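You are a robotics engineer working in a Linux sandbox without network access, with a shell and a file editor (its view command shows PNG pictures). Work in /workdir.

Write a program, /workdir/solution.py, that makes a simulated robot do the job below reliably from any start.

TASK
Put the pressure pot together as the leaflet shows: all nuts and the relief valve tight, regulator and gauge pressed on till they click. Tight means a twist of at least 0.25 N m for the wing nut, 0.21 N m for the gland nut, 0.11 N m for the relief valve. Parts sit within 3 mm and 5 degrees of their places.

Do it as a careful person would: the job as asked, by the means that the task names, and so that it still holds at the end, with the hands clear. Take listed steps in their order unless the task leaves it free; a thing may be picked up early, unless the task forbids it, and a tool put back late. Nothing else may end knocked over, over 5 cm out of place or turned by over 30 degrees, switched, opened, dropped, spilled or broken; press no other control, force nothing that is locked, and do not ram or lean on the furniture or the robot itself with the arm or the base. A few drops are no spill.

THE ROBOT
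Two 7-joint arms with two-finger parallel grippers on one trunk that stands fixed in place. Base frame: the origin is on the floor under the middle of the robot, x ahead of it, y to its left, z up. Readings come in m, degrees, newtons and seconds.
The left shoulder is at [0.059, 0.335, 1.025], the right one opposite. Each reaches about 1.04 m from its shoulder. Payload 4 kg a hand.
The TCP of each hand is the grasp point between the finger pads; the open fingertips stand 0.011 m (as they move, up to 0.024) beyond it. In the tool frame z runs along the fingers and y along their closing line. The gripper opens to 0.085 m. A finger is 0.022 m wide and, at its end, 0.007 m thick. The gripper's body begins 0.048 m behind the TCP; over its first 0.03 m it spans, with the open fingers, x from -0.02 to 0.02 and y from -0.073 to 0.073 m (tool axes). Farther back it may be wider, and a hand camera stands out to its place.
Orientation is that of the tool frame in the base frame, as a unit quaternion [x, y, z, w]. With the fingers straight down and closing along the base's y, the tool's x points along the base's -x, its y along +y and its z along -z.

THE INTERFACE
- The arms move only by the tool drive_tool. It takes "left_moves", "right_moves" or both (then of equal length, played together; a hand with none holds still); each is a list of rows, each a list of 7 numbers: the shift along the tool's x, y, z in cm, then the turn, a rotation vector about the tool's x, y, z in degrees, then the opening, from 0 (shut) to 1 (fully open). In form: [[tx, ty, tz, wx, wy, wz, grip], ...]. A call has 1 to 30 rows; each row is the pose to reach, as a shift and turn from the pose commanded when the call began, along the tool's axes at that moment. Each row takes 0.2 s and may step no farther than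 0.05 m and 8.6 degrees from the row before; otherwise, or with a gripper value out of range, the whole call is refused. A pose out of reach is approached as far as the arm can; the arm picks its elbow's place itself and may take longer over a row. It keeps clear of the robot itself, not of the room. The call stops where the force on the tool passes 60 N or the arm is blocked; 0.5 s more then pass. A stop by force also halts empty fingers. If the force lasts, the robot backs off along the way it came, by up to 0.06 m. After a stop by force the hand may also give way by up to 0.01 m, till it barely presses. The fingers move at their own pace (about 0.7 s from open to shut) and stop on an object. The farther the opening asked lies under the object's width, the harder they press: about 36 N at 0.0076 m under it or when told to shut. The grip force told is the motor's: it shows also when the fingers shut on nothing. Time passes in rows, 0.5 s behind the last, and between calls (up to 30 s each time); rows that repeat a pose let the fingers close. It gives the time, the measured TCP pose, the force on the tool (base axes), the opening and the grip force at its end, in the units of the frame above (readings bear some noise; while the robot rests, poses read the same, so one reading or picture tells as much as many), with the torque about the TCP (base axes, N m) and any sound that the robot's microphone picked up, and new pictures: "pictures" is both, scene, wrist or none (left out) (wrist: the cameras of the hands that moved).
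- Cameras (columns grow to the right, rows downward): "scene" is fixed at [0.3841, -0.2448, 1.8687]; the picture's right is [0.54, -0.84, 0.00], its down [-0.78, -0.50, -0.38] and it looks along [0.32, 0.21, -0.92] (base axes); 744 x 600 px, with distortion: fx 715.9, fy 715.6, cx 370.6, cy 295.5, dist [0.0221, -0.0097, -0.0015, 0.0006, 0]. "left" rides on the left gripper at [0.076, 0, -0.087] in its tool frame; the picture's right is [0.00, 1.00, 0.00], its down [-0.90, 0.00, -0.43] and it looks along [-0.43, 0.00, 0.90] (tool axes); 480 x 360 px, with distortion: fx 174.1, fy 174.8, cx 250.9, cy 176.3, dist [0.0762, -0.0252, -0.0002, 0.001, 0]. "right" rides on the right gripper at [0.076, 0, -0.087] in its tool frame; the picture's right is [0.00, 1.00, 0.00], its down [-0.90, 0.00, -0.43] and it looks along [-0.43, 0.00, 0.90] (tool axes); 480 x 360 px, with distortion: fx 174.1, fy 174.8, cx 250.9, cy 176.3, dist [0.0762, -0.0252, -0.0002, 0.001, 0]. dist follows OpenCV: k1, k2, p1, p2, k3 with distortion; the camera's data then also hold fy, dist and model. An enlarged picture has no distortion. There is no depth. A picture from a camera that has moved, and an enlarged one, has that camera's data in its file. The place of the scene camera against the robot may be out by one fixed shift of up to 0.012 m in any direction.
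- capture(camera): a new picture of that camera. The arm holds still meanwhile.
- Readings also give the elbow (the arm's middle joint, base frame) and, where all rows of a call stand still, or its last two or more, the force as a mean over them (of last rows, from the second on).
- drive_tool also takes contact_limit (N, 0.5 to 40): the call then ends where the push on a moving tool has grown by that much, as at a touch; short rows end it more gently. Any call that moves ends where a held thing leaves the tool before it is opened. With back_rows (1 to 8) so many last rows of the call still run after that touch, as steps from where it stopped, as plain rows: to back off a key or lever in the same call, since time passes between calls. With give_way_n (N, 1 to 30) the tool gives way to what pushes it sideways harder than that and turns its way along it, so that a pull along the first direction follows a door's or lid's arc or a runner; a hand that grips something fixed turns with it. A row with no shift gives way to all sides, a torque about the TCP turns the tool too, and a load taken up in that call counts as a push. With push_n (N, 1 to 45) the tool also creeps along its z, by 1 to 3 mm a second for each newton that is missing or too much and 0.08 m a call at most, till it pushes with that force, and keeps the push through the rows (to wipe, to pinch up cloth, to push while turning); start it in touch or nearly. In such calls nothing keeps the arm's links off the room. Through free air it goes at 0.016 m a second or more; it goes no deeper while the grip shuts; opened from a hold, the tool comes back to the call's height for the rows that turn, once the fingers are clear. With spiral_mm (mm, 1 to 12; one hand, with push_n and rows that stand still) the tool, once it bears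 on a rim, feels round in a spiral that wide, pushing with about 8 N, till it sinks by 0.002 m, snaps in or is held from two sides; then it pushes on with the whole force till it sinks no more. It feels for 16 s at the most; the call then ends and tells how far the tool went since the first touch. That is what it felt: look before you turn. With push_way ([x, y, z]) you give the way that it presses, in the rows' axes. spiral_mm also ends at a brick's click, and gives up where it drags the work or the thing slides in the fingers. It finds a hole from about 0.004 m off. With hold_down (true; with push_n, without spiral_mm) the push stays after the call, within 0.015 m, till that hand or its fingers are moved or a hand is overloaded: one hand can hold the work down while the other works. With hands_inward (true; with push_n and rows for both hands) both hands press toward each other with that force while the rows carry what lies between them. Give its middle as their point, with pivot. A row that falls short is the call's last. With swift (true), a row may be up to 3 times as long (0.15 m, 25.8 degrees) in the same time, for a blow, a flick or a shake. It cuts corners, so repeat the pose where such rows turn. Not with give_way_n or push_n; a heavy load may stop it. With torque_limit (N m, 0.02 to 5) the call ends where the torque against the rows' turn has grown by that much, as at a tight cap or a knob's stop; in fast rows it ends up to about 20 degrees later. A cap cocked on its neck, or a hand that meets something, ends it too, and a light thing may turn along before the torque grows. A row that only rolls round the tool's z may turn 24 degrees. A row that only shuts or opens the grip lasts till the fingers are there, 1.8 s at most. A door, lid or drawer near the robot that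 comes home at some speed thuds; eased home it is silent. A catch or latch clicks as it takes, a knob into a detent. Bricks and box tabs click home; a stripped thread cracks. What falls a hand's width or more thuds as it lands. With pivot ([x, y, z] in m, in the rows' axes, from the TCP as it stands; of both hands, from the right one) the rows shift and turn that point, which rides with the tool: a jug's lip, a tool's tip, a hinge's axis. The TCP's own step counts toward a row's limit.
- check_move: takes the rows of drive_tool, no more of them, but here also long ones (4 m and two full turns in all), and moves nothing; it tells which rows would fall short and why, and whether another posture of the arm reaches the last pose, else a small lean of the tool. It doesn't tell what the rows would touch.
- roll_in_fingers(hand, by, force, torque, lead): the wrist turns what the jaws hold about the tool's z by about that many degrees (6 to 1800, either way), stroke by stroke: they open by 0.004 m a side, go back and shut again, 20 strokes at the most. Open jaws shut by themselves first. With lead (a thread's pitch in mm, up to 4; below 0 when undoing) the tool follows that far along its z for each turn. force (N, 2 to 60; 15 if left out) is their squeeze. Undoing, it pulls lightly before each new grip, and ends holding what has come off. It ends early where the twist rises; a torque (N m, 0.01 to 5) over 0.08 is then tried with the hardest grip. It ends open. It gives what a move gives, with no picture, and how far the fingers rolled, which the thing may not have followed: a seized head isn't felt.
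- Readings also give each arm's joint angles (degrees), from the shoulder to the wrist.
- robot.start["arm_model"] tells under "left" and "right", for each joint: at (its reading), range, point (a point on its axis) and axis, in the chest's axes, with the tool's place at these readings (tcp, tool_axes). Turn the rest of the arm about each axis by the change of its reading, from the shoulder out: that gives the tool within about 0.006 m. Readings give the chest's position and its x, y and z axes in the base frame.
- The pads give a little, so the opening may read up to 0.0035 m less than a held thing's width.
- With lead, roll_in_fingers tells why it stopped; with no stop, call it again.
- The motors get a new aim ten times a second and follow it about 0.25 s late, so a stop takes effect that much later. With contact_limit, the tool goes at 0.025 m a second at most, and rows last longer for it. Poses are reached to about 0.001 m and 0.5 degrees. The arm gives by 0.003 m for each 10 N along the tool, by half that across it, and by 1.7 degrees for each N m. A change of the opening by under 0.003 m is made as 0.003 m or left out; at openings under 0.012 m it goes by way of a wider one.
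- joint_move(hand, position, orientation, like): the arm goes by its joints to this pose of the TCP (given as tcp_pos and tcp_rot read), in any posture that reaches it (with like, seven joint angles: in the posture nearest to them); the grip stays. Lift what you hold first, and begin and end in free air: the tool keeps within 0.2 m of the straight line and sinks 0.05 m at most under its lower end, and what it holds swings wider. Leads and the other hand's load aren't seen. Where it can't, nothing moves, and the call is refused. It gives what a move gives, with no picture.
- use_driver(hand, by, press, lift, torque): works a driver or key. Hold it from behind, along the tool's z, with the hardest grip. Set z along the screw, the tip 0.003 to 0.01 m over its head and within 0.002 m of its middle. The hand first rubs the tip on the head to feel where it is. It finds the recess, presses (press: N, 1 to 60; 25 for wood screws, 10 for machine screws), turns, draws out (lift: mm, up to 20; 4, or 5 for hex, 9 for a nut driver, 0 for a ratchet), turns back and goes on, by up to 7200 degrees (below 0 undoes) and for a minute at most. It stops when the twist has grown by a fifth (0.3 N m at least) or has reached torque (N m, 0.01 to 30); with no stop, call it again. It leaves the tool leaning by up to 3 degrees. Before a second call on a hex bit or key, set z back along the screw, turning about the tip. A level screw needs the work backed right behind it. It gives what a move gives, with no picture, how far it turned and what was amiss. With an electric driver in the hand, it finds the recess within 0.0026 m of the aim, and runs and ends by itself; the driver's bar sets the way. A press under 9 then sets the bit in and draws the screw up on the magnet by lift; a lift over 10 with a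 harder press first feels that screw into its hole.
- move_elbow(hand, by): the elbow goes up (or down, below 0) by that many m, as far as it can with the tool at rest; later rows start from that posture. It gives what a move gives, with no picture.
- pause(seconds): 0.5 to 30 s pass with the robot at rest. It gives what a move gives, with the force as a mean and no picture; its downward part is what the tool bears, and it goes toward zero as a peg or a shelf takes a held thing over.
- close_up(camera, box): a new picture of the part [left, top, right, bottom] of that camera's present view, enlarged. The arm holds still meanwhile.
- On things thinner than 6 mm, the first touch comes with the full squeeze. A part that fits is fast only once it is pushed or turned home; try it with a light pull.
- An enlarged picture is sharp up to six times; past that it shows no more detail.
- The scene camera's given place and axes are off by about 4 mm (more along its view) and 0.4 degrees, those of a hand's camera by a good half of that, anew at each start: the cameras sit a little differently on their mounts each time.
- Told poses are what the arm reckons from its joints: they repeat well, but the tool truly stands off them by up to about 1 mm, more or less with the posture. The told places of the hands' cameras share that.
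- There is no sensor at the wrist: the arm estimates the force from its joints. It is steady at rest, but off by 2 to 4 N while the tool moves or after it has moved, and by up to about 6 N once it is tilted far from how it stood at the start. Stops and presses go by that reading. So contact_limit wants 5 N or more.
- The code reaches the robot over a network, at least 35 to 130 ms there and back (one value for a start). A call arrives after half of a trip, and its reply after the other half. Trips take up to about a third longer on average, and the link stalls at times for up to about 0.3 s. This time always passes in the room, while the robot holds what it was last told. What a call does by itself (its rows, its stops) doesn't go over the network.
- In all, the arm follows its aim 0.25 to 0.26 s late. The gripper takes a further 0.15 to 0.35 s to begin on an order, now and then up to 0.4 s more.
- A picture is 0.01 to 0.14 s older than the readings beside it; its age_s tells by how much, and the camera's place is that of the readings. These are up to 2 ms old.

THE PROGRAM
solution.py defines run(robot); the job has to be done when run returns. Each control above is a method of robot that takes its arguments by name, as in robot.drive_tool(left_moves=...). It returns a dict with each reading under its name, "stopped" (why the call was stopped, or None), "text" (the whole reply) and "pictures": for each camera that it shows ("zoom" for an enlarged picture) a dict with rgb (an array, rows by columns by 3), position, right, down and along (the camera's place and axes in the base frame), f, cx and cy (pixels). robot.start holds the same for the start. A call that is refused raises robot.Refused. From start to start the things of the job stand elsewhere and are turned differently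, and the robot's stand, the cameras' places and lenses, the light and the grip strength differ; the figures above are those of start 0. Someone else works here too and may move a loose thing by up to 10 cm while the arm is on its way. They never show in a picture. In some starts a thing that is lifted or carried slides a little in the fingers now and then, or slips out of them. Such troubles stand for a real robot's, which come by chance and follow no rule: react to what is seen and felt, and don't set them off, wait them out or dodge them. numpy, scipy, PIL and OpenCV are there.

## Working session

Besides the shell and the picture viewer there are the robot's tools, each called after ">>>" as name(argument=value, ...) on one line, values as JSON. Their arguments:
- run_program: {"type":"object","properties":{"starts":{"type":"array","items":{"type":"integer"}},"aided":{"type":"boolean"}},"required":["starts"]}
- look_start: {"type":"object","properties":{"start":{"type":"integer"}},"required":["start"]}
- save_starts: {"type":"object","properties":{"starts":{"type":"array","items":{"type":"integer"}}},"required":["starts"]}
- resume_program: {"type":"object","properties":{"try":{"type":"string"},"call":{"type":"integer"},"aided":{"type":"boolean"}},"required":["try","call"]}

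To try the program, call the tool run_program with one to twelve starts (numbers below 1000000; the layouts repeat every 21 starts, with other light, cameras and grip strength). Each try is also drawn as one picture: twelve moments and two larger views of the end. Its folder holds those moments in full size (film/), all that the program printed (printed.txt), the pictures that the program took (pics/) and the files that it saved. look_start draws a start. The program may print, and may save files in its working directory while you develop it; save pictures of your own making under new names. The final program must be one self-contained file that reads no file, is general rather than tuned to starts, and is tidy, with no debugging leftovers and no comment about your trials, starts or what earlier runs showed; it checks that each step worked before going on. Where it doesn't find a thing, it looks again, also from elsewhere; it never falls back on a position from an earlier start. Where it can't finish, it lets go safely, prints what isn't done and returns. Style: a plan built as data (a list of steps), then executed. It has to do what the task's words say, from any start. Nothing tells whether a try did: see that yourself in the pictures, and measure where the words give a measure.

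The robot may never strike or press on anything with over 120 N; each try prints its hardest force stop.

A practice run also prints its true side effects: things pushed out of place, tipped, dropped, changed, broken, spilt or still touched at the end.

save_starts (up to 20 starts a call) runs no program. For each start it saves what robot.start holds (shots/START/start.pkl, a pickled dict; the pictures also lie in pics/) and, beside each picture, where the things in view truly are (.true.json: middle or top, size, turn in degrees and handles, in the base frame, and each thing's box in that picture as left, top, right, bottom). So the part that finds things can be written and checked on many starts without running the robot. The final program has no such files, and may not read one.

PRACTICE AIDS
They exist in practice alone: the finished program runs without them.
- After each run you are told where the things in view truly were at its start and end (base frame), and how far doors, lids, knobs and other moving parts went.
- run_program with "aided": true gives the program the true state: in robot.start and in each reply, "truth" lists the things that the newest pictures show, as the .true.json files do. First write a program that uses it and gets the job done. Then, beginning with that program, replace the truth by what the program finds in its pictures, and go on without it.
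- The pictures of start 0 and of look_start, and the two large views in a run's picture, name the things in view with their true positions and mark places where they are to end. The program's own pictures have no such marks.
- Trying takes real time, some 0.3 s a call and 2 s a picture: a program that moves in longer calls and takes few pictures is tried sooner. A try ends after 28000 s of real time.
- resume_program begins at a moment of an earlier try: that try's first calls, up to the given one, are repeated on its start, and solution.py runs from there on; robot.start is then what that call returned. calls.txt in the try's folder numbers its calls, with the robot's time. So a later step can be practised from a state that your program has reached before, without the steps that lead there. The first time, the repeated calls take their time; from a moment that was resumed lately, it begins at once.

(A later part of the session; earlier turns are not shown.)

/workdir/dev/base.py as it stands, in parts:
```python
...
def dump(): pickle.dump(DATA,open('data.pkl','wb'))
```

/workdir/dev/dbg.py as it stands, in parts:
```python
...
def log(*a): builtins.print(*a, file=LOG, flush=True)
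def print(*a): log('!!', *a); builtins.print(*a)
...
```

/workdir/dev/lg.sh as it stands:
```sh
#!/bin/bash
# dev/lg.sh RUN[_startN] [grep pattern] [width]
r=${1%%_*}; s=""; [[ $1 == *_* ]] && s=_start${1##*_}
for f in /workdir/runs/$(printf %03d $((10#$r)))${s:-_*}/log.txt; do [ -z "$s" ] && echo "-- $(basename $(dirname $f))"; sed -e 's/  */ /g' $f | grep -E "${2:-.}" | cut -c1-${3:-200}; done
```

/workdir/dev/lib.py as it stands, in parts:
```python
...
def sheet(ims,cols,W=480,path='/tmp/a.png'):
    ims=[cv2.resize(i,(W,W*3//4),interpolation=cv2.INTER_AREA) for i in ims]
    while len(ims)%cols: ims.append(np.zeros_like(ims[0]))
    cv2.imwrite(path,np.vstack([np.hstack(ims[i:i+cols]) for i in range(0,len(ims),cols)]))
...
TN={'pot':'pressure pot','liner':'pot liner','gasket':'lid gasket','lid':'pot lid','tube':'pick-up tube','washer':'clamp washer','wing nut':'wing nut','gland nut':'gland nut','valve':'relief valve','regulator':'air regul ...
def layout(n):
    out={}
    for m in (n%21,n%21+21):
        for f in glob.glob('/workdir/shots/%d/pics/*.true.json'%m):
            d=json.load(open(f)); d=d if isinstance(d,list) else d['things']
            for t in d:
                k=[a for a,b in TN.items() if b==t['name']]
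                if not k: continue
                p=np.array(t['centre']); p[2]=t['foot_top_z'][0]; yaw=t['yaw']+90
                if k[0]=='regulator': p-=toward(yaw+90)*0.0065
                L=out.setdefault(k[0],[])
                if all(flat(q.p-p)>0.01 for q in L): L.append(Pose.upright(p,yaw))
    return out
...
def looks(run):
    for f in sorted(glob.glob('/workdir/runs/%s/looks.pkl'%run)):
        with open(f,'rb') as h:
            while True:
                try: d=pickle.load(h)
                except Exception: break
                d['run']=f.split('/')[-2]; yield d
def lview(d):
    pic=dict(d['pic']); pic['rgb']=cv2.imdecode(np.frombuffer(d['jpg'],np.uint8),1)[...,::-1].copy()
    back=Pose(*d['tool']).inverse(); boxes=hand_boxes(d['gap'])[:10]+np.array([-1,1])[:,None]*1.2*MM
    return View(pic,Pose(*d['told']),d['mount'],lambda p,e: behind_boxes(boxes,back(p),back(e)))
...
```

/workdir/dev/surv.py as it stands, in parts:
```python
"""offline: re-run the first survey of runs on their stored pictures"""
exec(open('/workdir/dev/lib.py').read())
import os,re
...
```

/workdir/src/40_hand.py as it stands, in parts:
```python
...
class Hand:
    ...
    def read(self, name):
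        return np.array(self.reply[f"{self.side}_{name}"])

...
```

```bash
cd /workdir; for s in 114 117 119; do echo "== $s"; dev/lg.sh 31_$s | grep -B5 "^!!" | cut -c1-215; done; echo == 118;  dev/lg.sh 31_118 | grep -B7 "^!!" | cut -c1-150
```

```text
== 114
 #304 t436 r n1 (619.2 -263.8 775.7) yaw-102.0 ln0.3 F 1 -1 3 Mz 0.08 gap16.8/38 q80,56 
 tries 0.73 0.73 0.73
 fit67 check_load wing nut (619.5 -263.4 748.0) yaw -11.9 tilt 0.0 q0.73 d+0.2+0.1+0.0 TRUE+0.5+0.4-0.0 y-0 t0
 #307 t438 r n2 (619.4 -263.6 791.3) yaw-102.2 ln0.1 F -0 -1 1 Mz -0.08 gap16.8/37 q79,57 
 #308 t440 r n6 (619.7 -262.9 925.6) yaw-102.0 ln0.2 F 0 0 -0 Mz -0.06 gap0.0/28 q71,60 heard: thud | stopped in row 6 (right hand): the held thing left the tool; the commanded pose is now the measure
!! wing nut the hand was stopped on its way
== 117
 tries 0.91 0.91 0.91
 fit33 check_load lid (768.1 259.0 740.1) yaw 3.7 tilt 0.1 q0.91 d-0.1+0.1-0.1 TRUE-0.1+0.0-0.1 y+0 t0
 #131 t205 l n2 (764.6 259.6 788.4) yaw168.6 ln9.9 F 1 0 -3 Mz -0.15 gap25.4/39 q53,-2 
> line_up left lid
 #132 t207 l n7 (765.4 259.2 909.1) yaw168.6 ln10.2 F -1 -0 0 Mz -0.02 gap0.0/31 q44,0 stopped in row 6 (left hand): the held thing left the tool; the commanded pose is now the measured one
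!! trouble: the hand was stopped on its way
--
 tries 0.86 0.86 0.86
 fit38 check_load lid (767.6 259.1 740.0) yaw 3.6 tilt 0.1 q0.86 d-0.2-0.1-0.0 TRUE+0.4-0.1+0.0 y+0 t0
 #147 t232 l n2 (765.3 257.3 788.5) yaw-146.8 ln9.8 F 0 0 -5 Mz -0.09 gap26.1/39 q48,-46 
> line_up left lid
 #148 t233 l n7 (765.8 257.3 879.9) yaw-146.8 ln9.9 F 1 0 1 Mz -0.03 gap0.0/31 q42,-44 stopped in row 5 (left hand): the held thing left the tool; the commanded pose is now the measured one
!! trouble: the hand was stopped on its way
== 119
 tries 0.80 0.80 0.80
 fit95 check_load regulator (576.8 249.9 748.0) yaw -1.7 tilt 0.0 q0.80 d-0.3-0.1-0.0 TRUE+0.9-0.4+0.0 y-1 t0
 #492 t694 l n2 (577.1 249.7 809.6) yaw118.0 ln0.3 F -0 0 -3 Mz -0.10 gap29.6/36 q88,35 
 #493 t695 l n2 (576.1 249.7 849.2) yaw118.0 ln0.1 F -1 -0 -3 Mz -0.02 gap29.6/36 q86,36 
 #494 t698 l n9 (705.2 480.8 849.0) yaw118.0 ln0.3 F -1 0 0 Mz -0.03 gap0.0/26 q46,65 stopped in row 9 (left hand): the held thing left the tool; the commanded pose is now the measured one
!! regulator the hand was stopped on its way
== 118
 #258 t381 r n4 (632.6 -1.1 926.8) yaw-59.8 ln0.3 F 0 -0 -0 Mz -0.03 gap84.8/0 q40,85 
=== state 6 after call 260
> pick wing nut
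 #261 t385 r n9 (595.1 -247.5 926.2) yaw-90.1 ln0.3 F 1 0 -0 Mz 0.02 gap26.8/0 q76,76 
 #262 t386 r n5 (595.2 -247.2 833.5) yaw-90.2 ln0.0 F 0 -0 1 Mz 0.08 gap26.8/0 q83,75 
 scan 0.10
 fit56 locate wing nut (581.9 -231.9 747.1) yaw 30.1 tilt 0.0 q0.24 d+0.2+0.7-0.9 TRUE-11.9-1.1+0.9 y-37 t0
!! wing nut the wing nut isn't where it was
```

```bash
cd /workdir; dev/lg.sh 31_115 | sed -n '/=== state 2\|> inspect gasket/,/> calibrate/p' | grep -v "^ scan\|tries\|settle" | cut -c1-140 | grep -v " n[0-9]* (.*gap.*/0 " | head -70
```

```text
> inspect gasket
 fit29 inspect gasket (569.9 -17.0 843.1) yaw -35.4 tilt 0.7 q0.74 d+0.0-0.8+3.1 TRUE+0.1-0.0-3.1 y-0 t1
> pick lid
 fit30 locate lid (762.6 288.6 740.1) yaw -1.3 tilt 0.0 q0.87 d-0.5+0.6+0.1 TRUE+0.4+0.4-0.1 y+0 t0
 fit31 locate lid (762.9 288.6 739.7) yaw -1.3 tilt 0.0 q0.91 d+0.4+0.0-0.4 TRUE+0.1+0.4+0.3 y+0 t0
 #139 t209 l n1 con=7 (759.8 289.3 773.5) yaw178.6 ln10.0 F -1 -0 1 Mz 0.18 gap36.0/0 q56,-11 
 #140 t210 l n1 (759.7 289.1 773.7) yaw178.6 ln10.0 F -1 -1 1 Mz 0.25 gap26.0/41 q56,-11 
 fit34 check_load lid (763.0 289.1 739.9) yaw -1.3 tilt 0.1 q0.92 d+0.0-0.1+0.0 TRUE-0.0-0.1+0.1 y+0 t0
 #143 t213 l n2 (759.7 288.9 788.5) yaw178.6 ln9.9 F 1 2 -6 Mz 0.01 gap26.0/41 q56,-11 
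> line_up left lid
 #144 t215 l n7 (759.7 288.6 926.4) yaw178.6 ln9.9 F -0 0 -6 Mz -0.08 gap26.0/41 q45,-9 
 #145 t219 l n16 (505.6 -26.0 926.0) yaw-170.6 ln9.9 F 1 2 -5 Mz -0.04 gap26.0/41 q78,-63 
 fit35 check_load lid (509.1 -25.2 892.6) yaw 9.2 tilt 0.1 q0.86 d+0.1+0.0-0.0 TRUE-0.1+0.2-0.6 y-0 t0
 fit36 sight_seat pot (570.7 -14.4 740.0) yaw 9.6 tilt 0.0 q0.97 d+0.9+1.8+0.0 TRUE+0.3+0.4-0.0 y-3 t0
 #149 t222 l n6 (567.8 -15.2 911.3) yaw-170.3 ln10.1 F -1 1 -6 Mz 0.00 gap26.0/41 q69,-57 
 #150 t223 l n1 (568.2 -14.7 901.6) yaw-170.3 ln10.1 F -1 -0 -6 Mz 0.13 gap26.0/41 q70,-58 
 #151 t224 l n1 con=7 (568.7 -14.8 899.4) yaw-170.3 ln10.1 F 1 0 -5 Mz 0.14 gap26.0/41 q70,-58 STOP-force row 1 
 #152 t225 l n1 (568.0 -15.5 906.6) yaw-170.3 ln10.1 F -0 1 -8 Mz -0.01 gap26.0/41 q69,-58 
 fit37 check_load lid (571.4 -14.9 872.7) yaw 9.6 tilt 0.2 q0.83 d-0.1+0.0+0.0 TRUE+0.6-0.1+0.3 y+0 t0
 #155 t227 l n1 (566.8 -14.4 911.5) yaw-170.3 ln10.1 F 1 -0 -7 Mz 0.04 gap26.0/41 q69,-58 
 #156 t228 l n1 (567.5 -14.7 902.2) yaw-170.3 ln10.1 F -1 -0 -5 Mz 0.23 gap26.0/41 q70,-58 
 #157 t229 l n1 con=7 (567.8 -14.9 899.2) yaw-170.4 ln10.1 F 1 2 -3 Mz 0.11 gap26.0/41 q70,-58 STOP-force row 1 
 #158 t230 l n1 (567.4 -14.3 906.3) yaw-170.3 ln10.1 F -1 0 -7 Mz -0.04 gap26.0/41 q70,-58 
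 fit38 check_load lid (570.8 -13.9 872.5) yaw 9.7 tilt 0.2 q0.85 d-0.0+0.0+0.0 TRUE+0.2-0.1+0.5 y+0 t0
 #161 t232 l n1 (568.7 -14.9 911.9) yaw-170.3 ln9.8 F 1 1 -6 Mz -0.09 gap26.0/41 q69,-57 
 #162 t232 l n1 (568.0 -14.8 901.9) yaw-170.3 ln9.8 F -1 -1 -5 Mz 0.07 gap26.0/41 q70,-58 
 #163 t234 l n1 con=7 (568.2 -15.0 899.3) yaw-170.3 ln9.8 F -0 -0 -3 Mz 0.11 gap26.0/41 q70,-58 STOP-force row 1 
 #164 t234 l n1 (568.0 -14.5 906.8) yaw-170.3 ln9.8 F 1 1 -6 Mz 0.06 gap26.0/40 q70,-57 
 fit39 check_load lid (571.3 -14.1 872.9) yaw 9.6 tilt 0.2 q0.84 d+0.1+0.2+0.0 TRUE+0.7+0.1+0.1 y+0 t0
 #167 t236 l n1 (567.1 -15.2 911.7) yaw-170.8 ln10.0 F 2 -1 -6 Mz 0.09 gap26.0/41 q69,-57 
 #168 t237 l n1 (566.7 -15.3 902.5) yaw-170.8 ln10.1 F 0 0 -6 Mz 0.09 gap26.0/41 q70,-57 
 #169 t238 l n1 con=7 (567.0 -15.0 899.3) yaw-170.9 ln10.0 F -0 0 -3 Mz 0.19 gap26.0/41 q70,-57 STOP-force row 1 
 #170 t239 l n1 (567.2 -14.7 907.0) yaw-170.8 ln10.0 F 0 -0 -7 Mz 0.08 gap26.0/41 q70,-57 
 fit40 check_load lid (570.6 -14.2 872.9) yaw 9.2 tilt 0.2 q0.85 d+0.0+0.0+0.0 TRUE+0.4+0.2+0.1 y-0 t0
 #173 t241 l n1 (567.3 -15.6 911.5) yaw-170.3 ln10.1 F 0 0 -5 Mz 0.09 gap26.0/41 q70,-57 
 #174 t242 l n1 (567.0 -16.4 901.5) yaw-170.4 ln10.1 F 1 -0 -6 Mz 0.15 gap26.0/40 q70,-58 
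 #175 t243 l n1 con=7 (569.4 -15.9 895.9) yaw-170.7 ln10.3 F 4 1 -8 Mz -0.02 gap26.0/41 q70,-58 STOP-force row 1 
 #176 t244 l n1 (569.0 -14.9 903.4) yaw-170.5 ln10.4 F 4 0 -7 Mz -0.14 gap26.0/41 q70,-57 
 fit41 check_load lid (570.9 -14.7 869.9) yaw 8.5 tilt 7.8 q0.88 d-1.6-0.2+0.2 TRUE+2.1-0.3-12.9 y+0 t8
 #179 t247 l n2 (562.0 -15.3 911.9) yaw-169.3 ln17.9 F 2 -1 -7 Mz 0.13 gap26.0/41 q78,-66 
 #181 t249 l n1 (564.1 -14.4 900.6) yaw-169.3 ln18.0 F -0 -1 -6 Mz 0.17 gap26.0/41 q79,-66 
 #182 t250 l n1 con=7 (563.5 -14.4 898.5) yaw-169.7 ln18.1 F 1 1 -4 Mz 0.07 gap26.0/41 q79,-66 STOP-force row 1 
 #183 t251 l n1 (563.9 -14.1 906.0) yaw-169.5 ln18.1 F 1 0 -6 Mz 0.17 gap26.0/41 q78,-66 
 fit42 check_load lid (570.4 -13.3 873.4) yaw 9.8 tilt 0.2 q0.85 d-0.1-0.0+0.0 TRUE+0.6-0.7-0.4 y+0 t0
 #186 t253 l n1 (566.9 -15.1 910.2) yaw-169.5 ln18.1 F -1 0 -7 Mz 0.12 gap26.0/40 q78,-65 
 #187 t254 l n1 (566.3 -15.6 900.1) yaw-169.5 ln18.2 F 0 1 -4 Mz 0.13 gap26.0/41 q78,-66 
 #188 t255 l n1 con=7 (566.5 -15.9 898.3) yaw-169.7 ln18.2 F 0 1 -3 Mz 0.05 gap26.0/41 q78,-66 STOP-force row 1 
 #189 t256 l n1 (566.7 -15.1 905.6) yaw-169.5 ln18.1 F -0 0 -6 Mz 0.06 gap26.0/41 q78,-65 
 fit43 check_load lid (572.5 -14.3 873.1) yaw 9.8 tilt 0.1 q0.85 d-0.1+0.0+0.0 TRUE+0.5-0.7-0.1 y+0 t0
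 #192 t258 l n1 (562.1 -15.9 910.7) yaw-169.7 ln18.2 F 3 0 -6 Mz 0.17 gap26.0/41 q78,-66 
 #193 t259 l n1 (562.7 -15.7 900.9) yaw-169.7 ln18.2 F -0 0 -6 Mz 0.05 gap26.0/40 q79,-66 
 #194 t260 l n1 con=7 (563.1 -15.7 898.4) yaw-169.5 ln18.2 F -0 -0 -4 Mz 0.06 gap26.0/41 q79,-66 STOP-force row 1 
!! trouble: the lid doesn't go on
> recover
> put_back left
 #195 t261 l n1 (563.1 -15.0 926.0) yaw-169.7 ln17.9 F -1 -2 -4 Mz 0.30 gap26.0/42 q77,-64 
 #196 t264 l n12 (759.3 290.1 923.1) yaw179.1 ln18.0 F -1 -1 -6 Mz 0.20 gap26.0/41 q61,-12 
 #198 t267 l n5 (757.9 289.4 813.3) yaw179.1 ln18.0 F 0 1 -6 Mz 0.11 gap26.0/41 q68,-15 
 #199 t268 l n1 (758.1 289.1 805.5) yaw179.1 ln17.8 F 0 0 -4 Mz 0.10 gap26.0/41 q69,-15 
 #200 t268 l n1 (758.0 289.4 795.4) yaw179.2 ln18.0 F -0 -0 -5 Mz 0.21 gap26.0/41 q69,-15 
 #201 t270 l n1 con=7 (757.3 289.4 772.9) yaw179.2 ln18.0 F 1 0 -3 Mz 0.11 gap26.0/41 q70,-15 STOP-force row 1 
> search
> pick lid
 fit44 locate lid (764.7 289.3 740.0) yaw -1.5 tilt 0.0 q0.92 d+0.0-0.3-0.0 TRUE+0.3-0.3+0.0 y+1 t0
 fit45 locate lid (764.6 289.2 739.9) yaw -1.6 tilt 0.0 q0.95 d-0.1-0.1-0.1 TRUE+0.4-0.2+0.1 y+1 t0
 #210 t284 l n1 con=7 (762.9 291.2 773.4) yaw133.5 ln10.2 F 2 -0 1 Mz 0.17 gap35.5/0 q49,36 
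 #211 t285 l n1 (762.9 291.3 773.2) yaw133.5 ln10.2 F 2 0 1 Mz 0.09 gap25.2/41 q49,37 
 fit48 check_load lid (764.6 289.1 739.9) yaw -1.6 tilt 0.0 q0.94 d+0.0-0.1-0.0 TRUE+0.4-0.1+0.1 y-0 t0
 #214 t287 l n2 (761.7 291.4 787.1) yaw133.5 ln10.1 F 0 1 -7 Mz -0.02 gap25.2/40 q49,37 
> line_up left lid
```

```bash
cd /workdir; cat > /tmp/d1.py <<'EOF'
exec(open('/workdir/dev/lib.py').read())
import re
cases=[]
for f in sorted(glob.glob('/workdir/runs/031*/log.txt')):
    run=f.split('/')[-2]; L=[d for d in looks(run) if d['who'][1]=='run']
    drops=[l for l in open(f) if l.startswith('DROP') and 'gone' not in l]
    groups=[]
    for d in L:
        wide=d['tool'][0][2]>0.98 and abs(d['tool'][1][2,2])<0.95
        if wide and (not groups or groups[-1]['close'] or np.abs(groups[-1]['wide'][0]['tool'][0]-d['tool'][0]).max()>1e-4): groups.append(dict(wide=[],close=[]))
        groups[-1]['wide' if wide else 'close'].append(d)
    for l in drops:
        kind=l[5:l.index(' h')]; at=np.array(eval(l[l.index(' at ')+4:l.index(' yaw')]))
        for g in groups:
            ts=[t for t in g['wide'][-1]['truth'].get(TN[kind],[]) if np.abs(np.array(t['centre'][:2])-at).max()<1e-4]
            if ts and not g.get('used'): g['used']=1; cases.append(dict(g,kind=kind,t=ts[0],run=run)); break
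pickle.dump(cases,open('/tmp/cases.pkl','wb')); print(len(cases)); print(cases[-1]['t'])
ims=[]
for i,c in enumerate(cases):
    if c['t']['tilt']>10 and c['close']:
        print(i,c['run'],c['kind'],c['t']['tilt'],c['t']['yaw'],c['t']['foot_top_z'],len(c['close']))
        im=np.ascontiguousarray(lview(c['close'][0]).rgb[...,::-1]); cv2.putText(im,'%d %s'%(i,c['kind']),(4,20),0,0.7,(0,255,255),2); ims.append(im)
sheet(ims[:16],4,340)
EOF
python3 /tmp/d1.py
```

```text
57
{'name': 'air gauge', 'centre': [0.719, 0.359, 0.758], 'size': [0.041, 0.041, 0.037], 'yaw': -97.0, 'tilt': 0, 'foot_top_z': [0.74, 0.777]}
8 031_start115 wing nut 27 -88.0 [0.845, 0.881] 3
10 031_start115 tube 88 -33.0 [0.733, 0.762] 3
13 031_start115 gauge 63 -134.0 [0.732, 0.8] 3
14 031_start115 regulator 90 -15.0 [0.73, 0.775] 3
20 031_start116 wing nut 90 -90.0 [0.735, 0.761] 3
21 031_start116 tube 88 -39.0 [0.733, 0.761] 3
23 031_start116 valve 90 -135.0 [0.736, 0.764] 3
24 031_start116 gauge 90 -168.0 [0.849, 0.892] 3
32 031_start117 tube 88 -174.0 [0.734, 0.761] 3
36 031_start117 regulator 90 -27.0 [0.73, 0.775] 3
43 031_start118 gland nut 18 -96.0 [0.849, 0.875] 3
44 031_start118 valve 90 -66.0 [0.846, 0.874] 3
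48 031_start119 washer 12 -106.0 [0.739, 0.749] 3
53 031_start119 tube 88 129.0 [0.734, 0.761] 3
55 031_start119 valve 90 -170.0 [0.738, 0.762] 3
```

View /tmp/a.png

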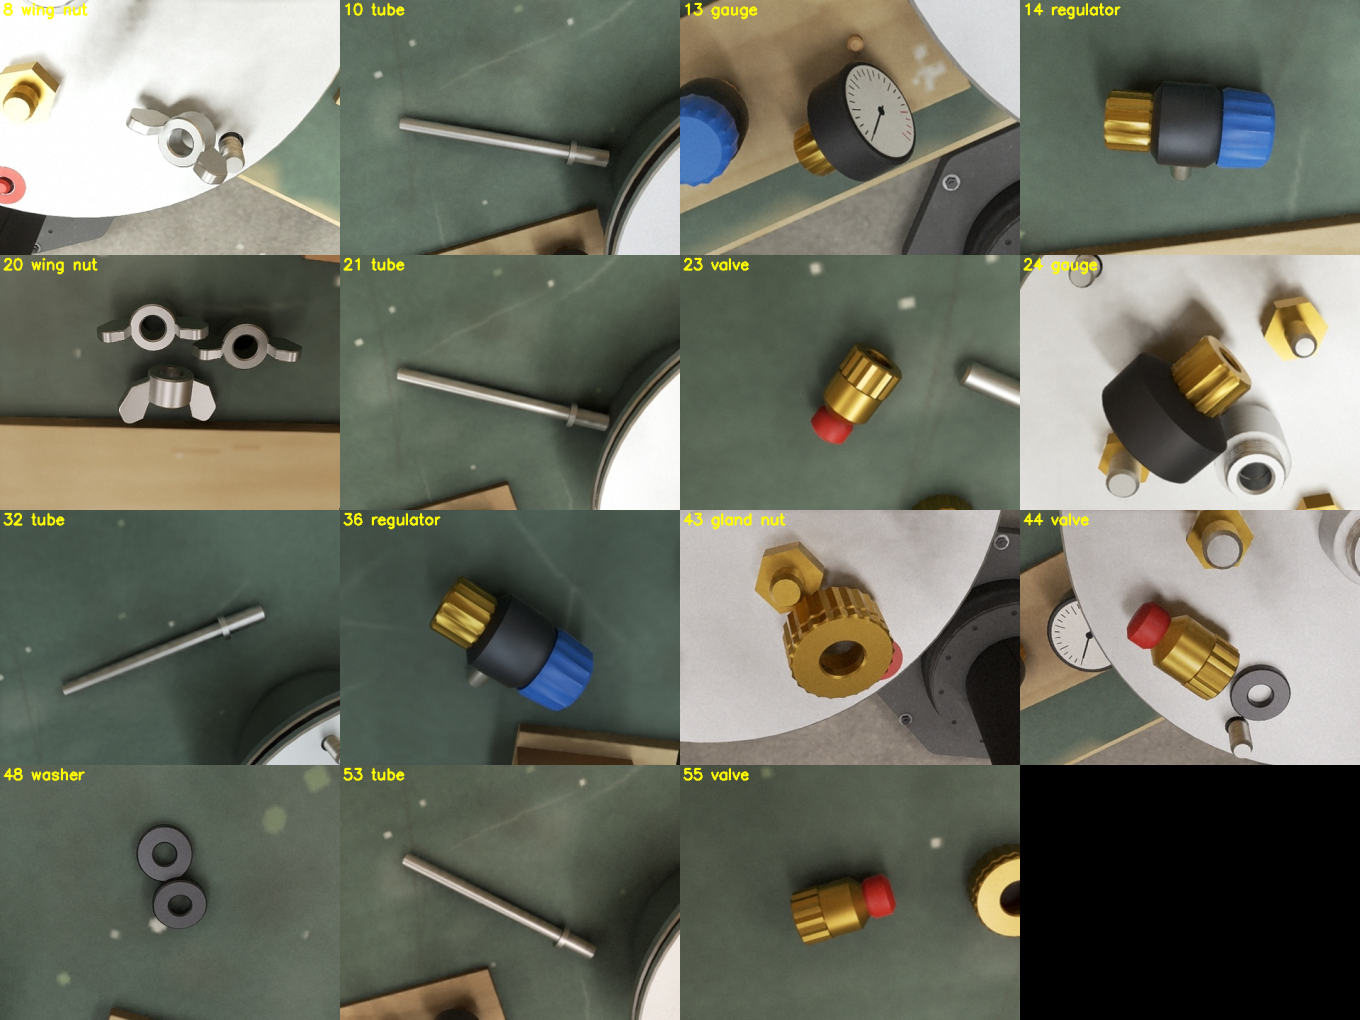

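```bash
cd /workdir; ls; wc -l src/*; cat src/10_head.py src/20_shapes.py
```

```text
__pycache__
dev
pics
runs
shots
solution.py
src
start0
   94 src/10_head.py
  143 src/20_shapes.py
  226 src/30_vision.py
  226 src/40_hand.py
   69 src/50_plan.py
  207 src/60_bench.py
  210 src/70_crew.py
  412 src/75_job.py
   13 src/80_run.py
 1600 total
"""Puts the pressure pot together as its leaflet shows."""
import re
from contextlib import suppress
from dataclasses import dataclass, field
from functools import lru_cache
from itertools import product

import cv2
import numpy as np
from scipy.ndimage import gaussian_filter1d, map_coordinates
from scipy.spatial.transform import Rotation

MM = 0.001
UP = np.array([0.0, 0.0, 1.0])
BALL = np.vstack([np.eye(3), -np.eye(3)])
BENCH = 0.74


# ---------------------------------------------------------------- poses

def unit(v):
    v = np.asarray(v, float)
    return v / np.maximum(np.linalg.norm(v, axis=-1, keepdims=True), 1e-12)


def turn(axis, degrees):
    return Rotation.from_rotvec(np.asarray(axis, float) * degrees, degrees=True).as_matrix()


def heading(v):
    return float(np.degrees(np.arctan2(v[1], v[0])))


def toward(degrees):
    return np.array([np.cos(np.radians(degrees)), np.sin(np.radians(degrees)), 0.0])


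def wrap(degrees, period=360.0):
    return (degrees + period / 2) % period - period / 2


def flat(v):
    """The length of a vector as seen from above."""
    return float(np.hypot(v[0], v[1]))


def degrees_between(a, b):
    return float(np.degrees(np.arccos(np.clip(np.dot(a, b), -1, 1))))


class Pose:
    """A frame: its origin p and its axes R (columns)."""

    def __init__(self, p=(0, 0, 0), R=None):
        self.p = np.array(p, float)
        self.R = np.eye(3) if R is None else np.array(R, float)

    @staticmethod
    def upright(p, yaw=0.0):
        return Pose(p, turn(UP, yaw))

    def __matmul__(self, other):
        return Pose(self(other.p), self.R @ other.R)

    def __call__(self, points):
        return np.asarray(points, float) @ self.R.T + self.p

    def inverse(self):
        return Pose(-self.R.T @ self.p, self.R.T)

    def shifted(self, by):
        return Pose(self.p + by, self.R)

    def at_height(self, z):
        return Pose([*self.p[:2], z], self.R)

    def turned(self, R):
        return Pose(self.p, R @ self.R)

    def swung(self, R, about):
        return Pose(R @ (self.p - about) + about, R @ self.R)

    def spun(self, degrees):
        """Turned about its own z."""
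        return Pose(self.p, self.R @ turn(UP, degrees))

    @property
    def yaw(self):
        return heading(self.R[:, 0])

    @property
    def tilt(self):
        return degrees_between(self.R[:, 2], UP)

# ---------------------------------------------------------------- what the parts look like
# Sizes are in mm, from the middle of a part's underside. An edge has a look: the cue (a colour
# measure) that steps across it, and whether that is higher or lower inside. It may show only on
# the side of the part that is near the camera, or only on the far one.

LIGHTER, DARKER, RED, NOT_RED, BLUE, BRASS = (0, 1), (0, -1), (1, 1), (1, -1), (2, 1), (3, 1)
ANY = (-1, 0)
ALL, NEAR, FAR = 0, 1, -1


def edge_rows(points, along, outward, look, side):
    return np.column_stack([points * MM, unit(along), unit(outward), np.tile([*look, side], (len(points), 1))])


def ring(z, r, look, side=ALL, at=(0, 0), n=None):
    n = n or int(np.clip(5 * r, 24, 120))
    a = (np.arange(n) + 0.5) * 2 * np.pi / n
    out = np.column_stack([np.cos(a), np.sin(a), 0 * a])
    return edge_rows(out * r + [*at, z], np.cross(UP, out), out, look, side)


def line(a, b, outward, look, side=ALL, n=6):
    a, b = np.array(a, float), np.array(b, float)
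    points = a + (b - a) * ((np.arange(n) + 0.5) / n)[:, None]
    return edge_rows(points, np.tile(b - a, (n, 1)), np.tile(outward, (n, 1)), look, side)


def drum(z0, z1, r, look, at=(0, 0)):
    """The outline of an upright cylinder."""
    return np.vstack([ring(z1, r, look, FAR, at), ring(z0, r, look, NEAR, at)])


def bore(z0, z1, r, look):
    """The outline of what shows through a hole."""
    return np.vstack([ring(z1, r, look, NEAR), ring(z0, r, look, FAR)])


def hexagon(z, r, at):
    corners = [toward(a) * r + [*at, z] for a in range(0, 420, 60)]
    return np.vstack([line(p + 0.1 * (q - p), q + 0.1 * (p - q), np.cross(q - p, UP), ANY, n=5)
                      for p, q in zip(corners, corners[1:])])


def wings():
    corners = [(15, 4), (19, 14), (15, 19.7), (10, 18)]
    return np.vstack([line((x, s * r0, z0), (x, s * r1, z1), (x, 0, 0), ANY, n=5)
                      for s in (1, -1) for x in (2, -2) for (r0, z0), (r1, z1) in zip(corners, corners[1:])])


def raised(edges, z):
    return edges + np.eye(edges.shape[1])[2] * z * MM


@dataclass
class Shape:
    body: np.ndarray                     # edges that look the same however the part is turned
    solids: list                         # upright cylinders (x, y, r, z0, z1)
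    marks: np.ndarray = None             # edges that tell how it is turned
    flanks: list = field(default_factory=list)   # (x, y, r, z0, z1, look): sides of cylinders
    period: float = 360.0
    sketch: np.ndarray = None            # edges to search by, where the body's are too fine for that

    def __post_init__(self):
        self.solids = np.array(self.solids, float).reshape(-1, 5) * MM
        self.radius = float(max(np.hypot(x, y) + r for x, y, r, _, _ in self.solids))
        self.height = float(self.solids[:, 4].max())

    @property
    def plain(self):
        """The same part as it looks from afar."""
        return Shape(self.body if self.sketch is None else self.sketch, self.solids / MM)

    def near(self, at, radius):
        """The same part with only the marks round one spot."""
        return Shape(self.marks[np.hypot(*(self.marks[:, :2] / MM - at[:2]).T) < radius], self.solids / MM)


STUDS = [tuple(toward(a)[:2] * 83) for a in (0, 120, -120)]
PIN, VALVE_PORT, REGULATOR_PORT, GAUGE_PORT = (-86.4, 0), (-45, 0), (24, 38), (24, -38)
PORTS = {VALVE_PORT: (5, 23.5), REGULATOR_PORT: (5.7, 27), GAUGE_PORT: (4, 27)}      # radius and top
LID_SEAT = 104
NEEDLE, ACROSS_NEEDLE = toward(135), toward(225)
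STUD_TIPS = [ring(125.5, 2.95, ANY, at=at) for at in STUDS]
LID_RIM = ring(6, 95.2, LIGHTER, FAR, n=160)
LID_MARKS = np.vstack([ring(6, 8, RED, at=PIN), ring(33.3, 5.4, DARKER), ring(34, 6.2, DARKER)]
                      + [hexagon(14, 10.5, at) for at in PORTS]
                      + [ring(top, r - 1.1, ANY, at=at) for at, (r, top) in PORTS.items()])
LID_SOLIDS = [(0, 0, 95.2, 0, 6), (0, 0, 13, 6, 25), (0, 0, 10, 25, 33.3)] + [(*at, 9, 6, 14) for at in PORTS] \
    + [(*at, r, 14, top - 0.5) for at, (r, top) in PORTS.items()]
POT_SOLIDS = [(0, 0, 65, 0, 94), (0, 0, 95, 94, 100), (*PIN, 3, 100, 111.3)] + [(*at, 4, 100, 123) for at in STUDS]

SHAPES = {
    "pot": Shape(
        np.vstack([ring(100, 95.05, LIGHTER, FAR, n=160), ring(94.5, 95.7, LIGHTER, NEAR)]), POT_SOLIDS,
        np.vstack([drum(100, 111.3, 3, RED, PIN)] + STUD_TIPS), [(*PIN, 3, 101, 110.5, RED)]),
    "liner": Shape(
        np.vstack([ring(95, 61.1, LIGHTER, FAR), ring(95, 59.2, DARKER), ring(95, 61.1, ANY, NEAR)]),
        [(0, 0, 60.5, 0, 95)], sketch=ring(95, 61.1, LIGHTER)),
    "gasket": Shape(
        np.vstack([drum(0.3, 3.7, 76.3, RED), bore(0.3, 3.7, 66, NOT_RED)]),
        [(*(toward(a)[:2] * 71), 5, 0, 4) for a in range(0, 360, 10)]),
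    "lid": Shape(
        np.vstack([LID_RIM, ring(0.5, 95.7, LIGHTER, NEAR)]), LID_SOLIDS,
        np.vstack([LID_MARKS] + [ring(6, 4.5, DARKER, at=at) for at in STUDS])),
    "closed pot": Shape(
        raised(LID_RIM, LID_SEAT),
        POT_SOLIDS + [(x, y, r, z0 + LID_SEAT, z1 + LID_SEAT) for x, y, r, z0, z1 in LID_SOLIDS],
        np.vstack([raised(LID_MARKS, LID_SEAT)] + STUD_TIPS)),
    "washer": Shape(
        np.vstack([drum(0.3, 3.4, 10.93, DARKER), ring(4, 10.4, LIGHTER), ring(4, 4.95, DARKER),
                   ring(3.4, 4.38, LIGHTER, NEAR)]), [(0, 0, 11, 0, 4)],
        sketch=np.vstack([drum(0.3, 3.4, 10.93, ANY), ring(3.4, 4.38, ANY)])),
    "wing nut": Shape(
        np.vstack([ring(10.3, 4.31, DARKER, n=48), ring(11, 7.9, ANY)]),
        [(0, 0, 8.5, 0, 10.4)] + [(0, y, 2.2, 4, 19) for y in (-17, -14, -11, 11, 14, 17)],
        wings(), period=180.0),
    "tube": Shape(
        np.vstack([ring(152, 2.93, DARKER, n=36), ring(152, 4.5, LIGHTER, n=36), ring(150.1, 5.96, ANY, FAR),
                   ring(126.2, 8.8, ANY), ring(121.8, 8.6, ANY, NEAR), ring(0.3, 5, ANY, NEAR)]),
        [(0, 0, 5, 0, 122), (0, 0, 8.8, 122, 126), (0, 0, 6, 126, 150.5), (0, 0, 4.5, 150.5, 152)],
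        flanks=[(0, 0, 6, 130, 149, ANY), (0, 0, 5, 3, 115, ANY)]),
    "gland nut": Shape(
        np.vstack([ring(15.3, 7.15, DARKER, n=48), ring(15.3, 14.93, ANY),
                   ring(15.1, 15.3, BRASS, FAR), ring(0.6, 15.5, BRASS, NEAR)]), [(0, 0, 15.5, 0, 15.3)]),
    "valve": Shape(
        np.vstack([ring(33.9, 7.54, RED, FAR), ring(26.6, 6.7, RED, NEAR), ring(22, 9.92, BRASS, FAR),
                   ring(0.7, 10, BRASS, NEAR)]),
        [(0, 0, 10, 0, 22), (0, 0, 7.5, 27, 34), (0, 0, 6, 22, 36)],
        flanks=[(0, 0, 10, 2, 21, BRASS), (0, 0, 7.5, 28, 33, RED)]),
    "regulator": Shape(
        np.vstack([ring(58, 11, LIGHTER), ring(55.6, 13.2, BLUE, FAR), ring(40.5, 13.9, BLUE, NEAR),
                   ring(18.8, 14.87, DARKER, NEAR)]),
        [(0, 0, 11, 0, 18), (0, 0, 15, 18, 39), (0, 0, 13.3, 39, 56), (0, 0, 11, 56, 58), (0, 23, 4, 24, 32)],
        np.vstack([line((x, 18, 28), (x, 27, 28), (x, 0, 0), ANY, n=10) for x in (4.4, -4.4)]
                  + [line((-3, 28, 29), (3, 28, 29), (0, 1, 0), ANY, n=4)]),
        [(0, 0, 14, 42, 54, BLUE), (0, 0, 15, 20, 37, DARKER)]),
    "gauge": Shape(
        np.vstack([ring(37.3, 17.97, LIGHTER), drum(20, 36, 20.4, DARKER)]),
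        [(0, 0, 11, 0, 19), (0, 0, 20.5, 19, 36)],
        np.vstack([line(NEEDLE * 3 + side * 0.45 + UP * 37.3, NEEDLE * 13 + side * 0.45 + UP * 37.3, side, DARKER, n=14)
                   for side in (ACROSS_NEEDLE, -ACROSS_NEEDLE)])),
}
```

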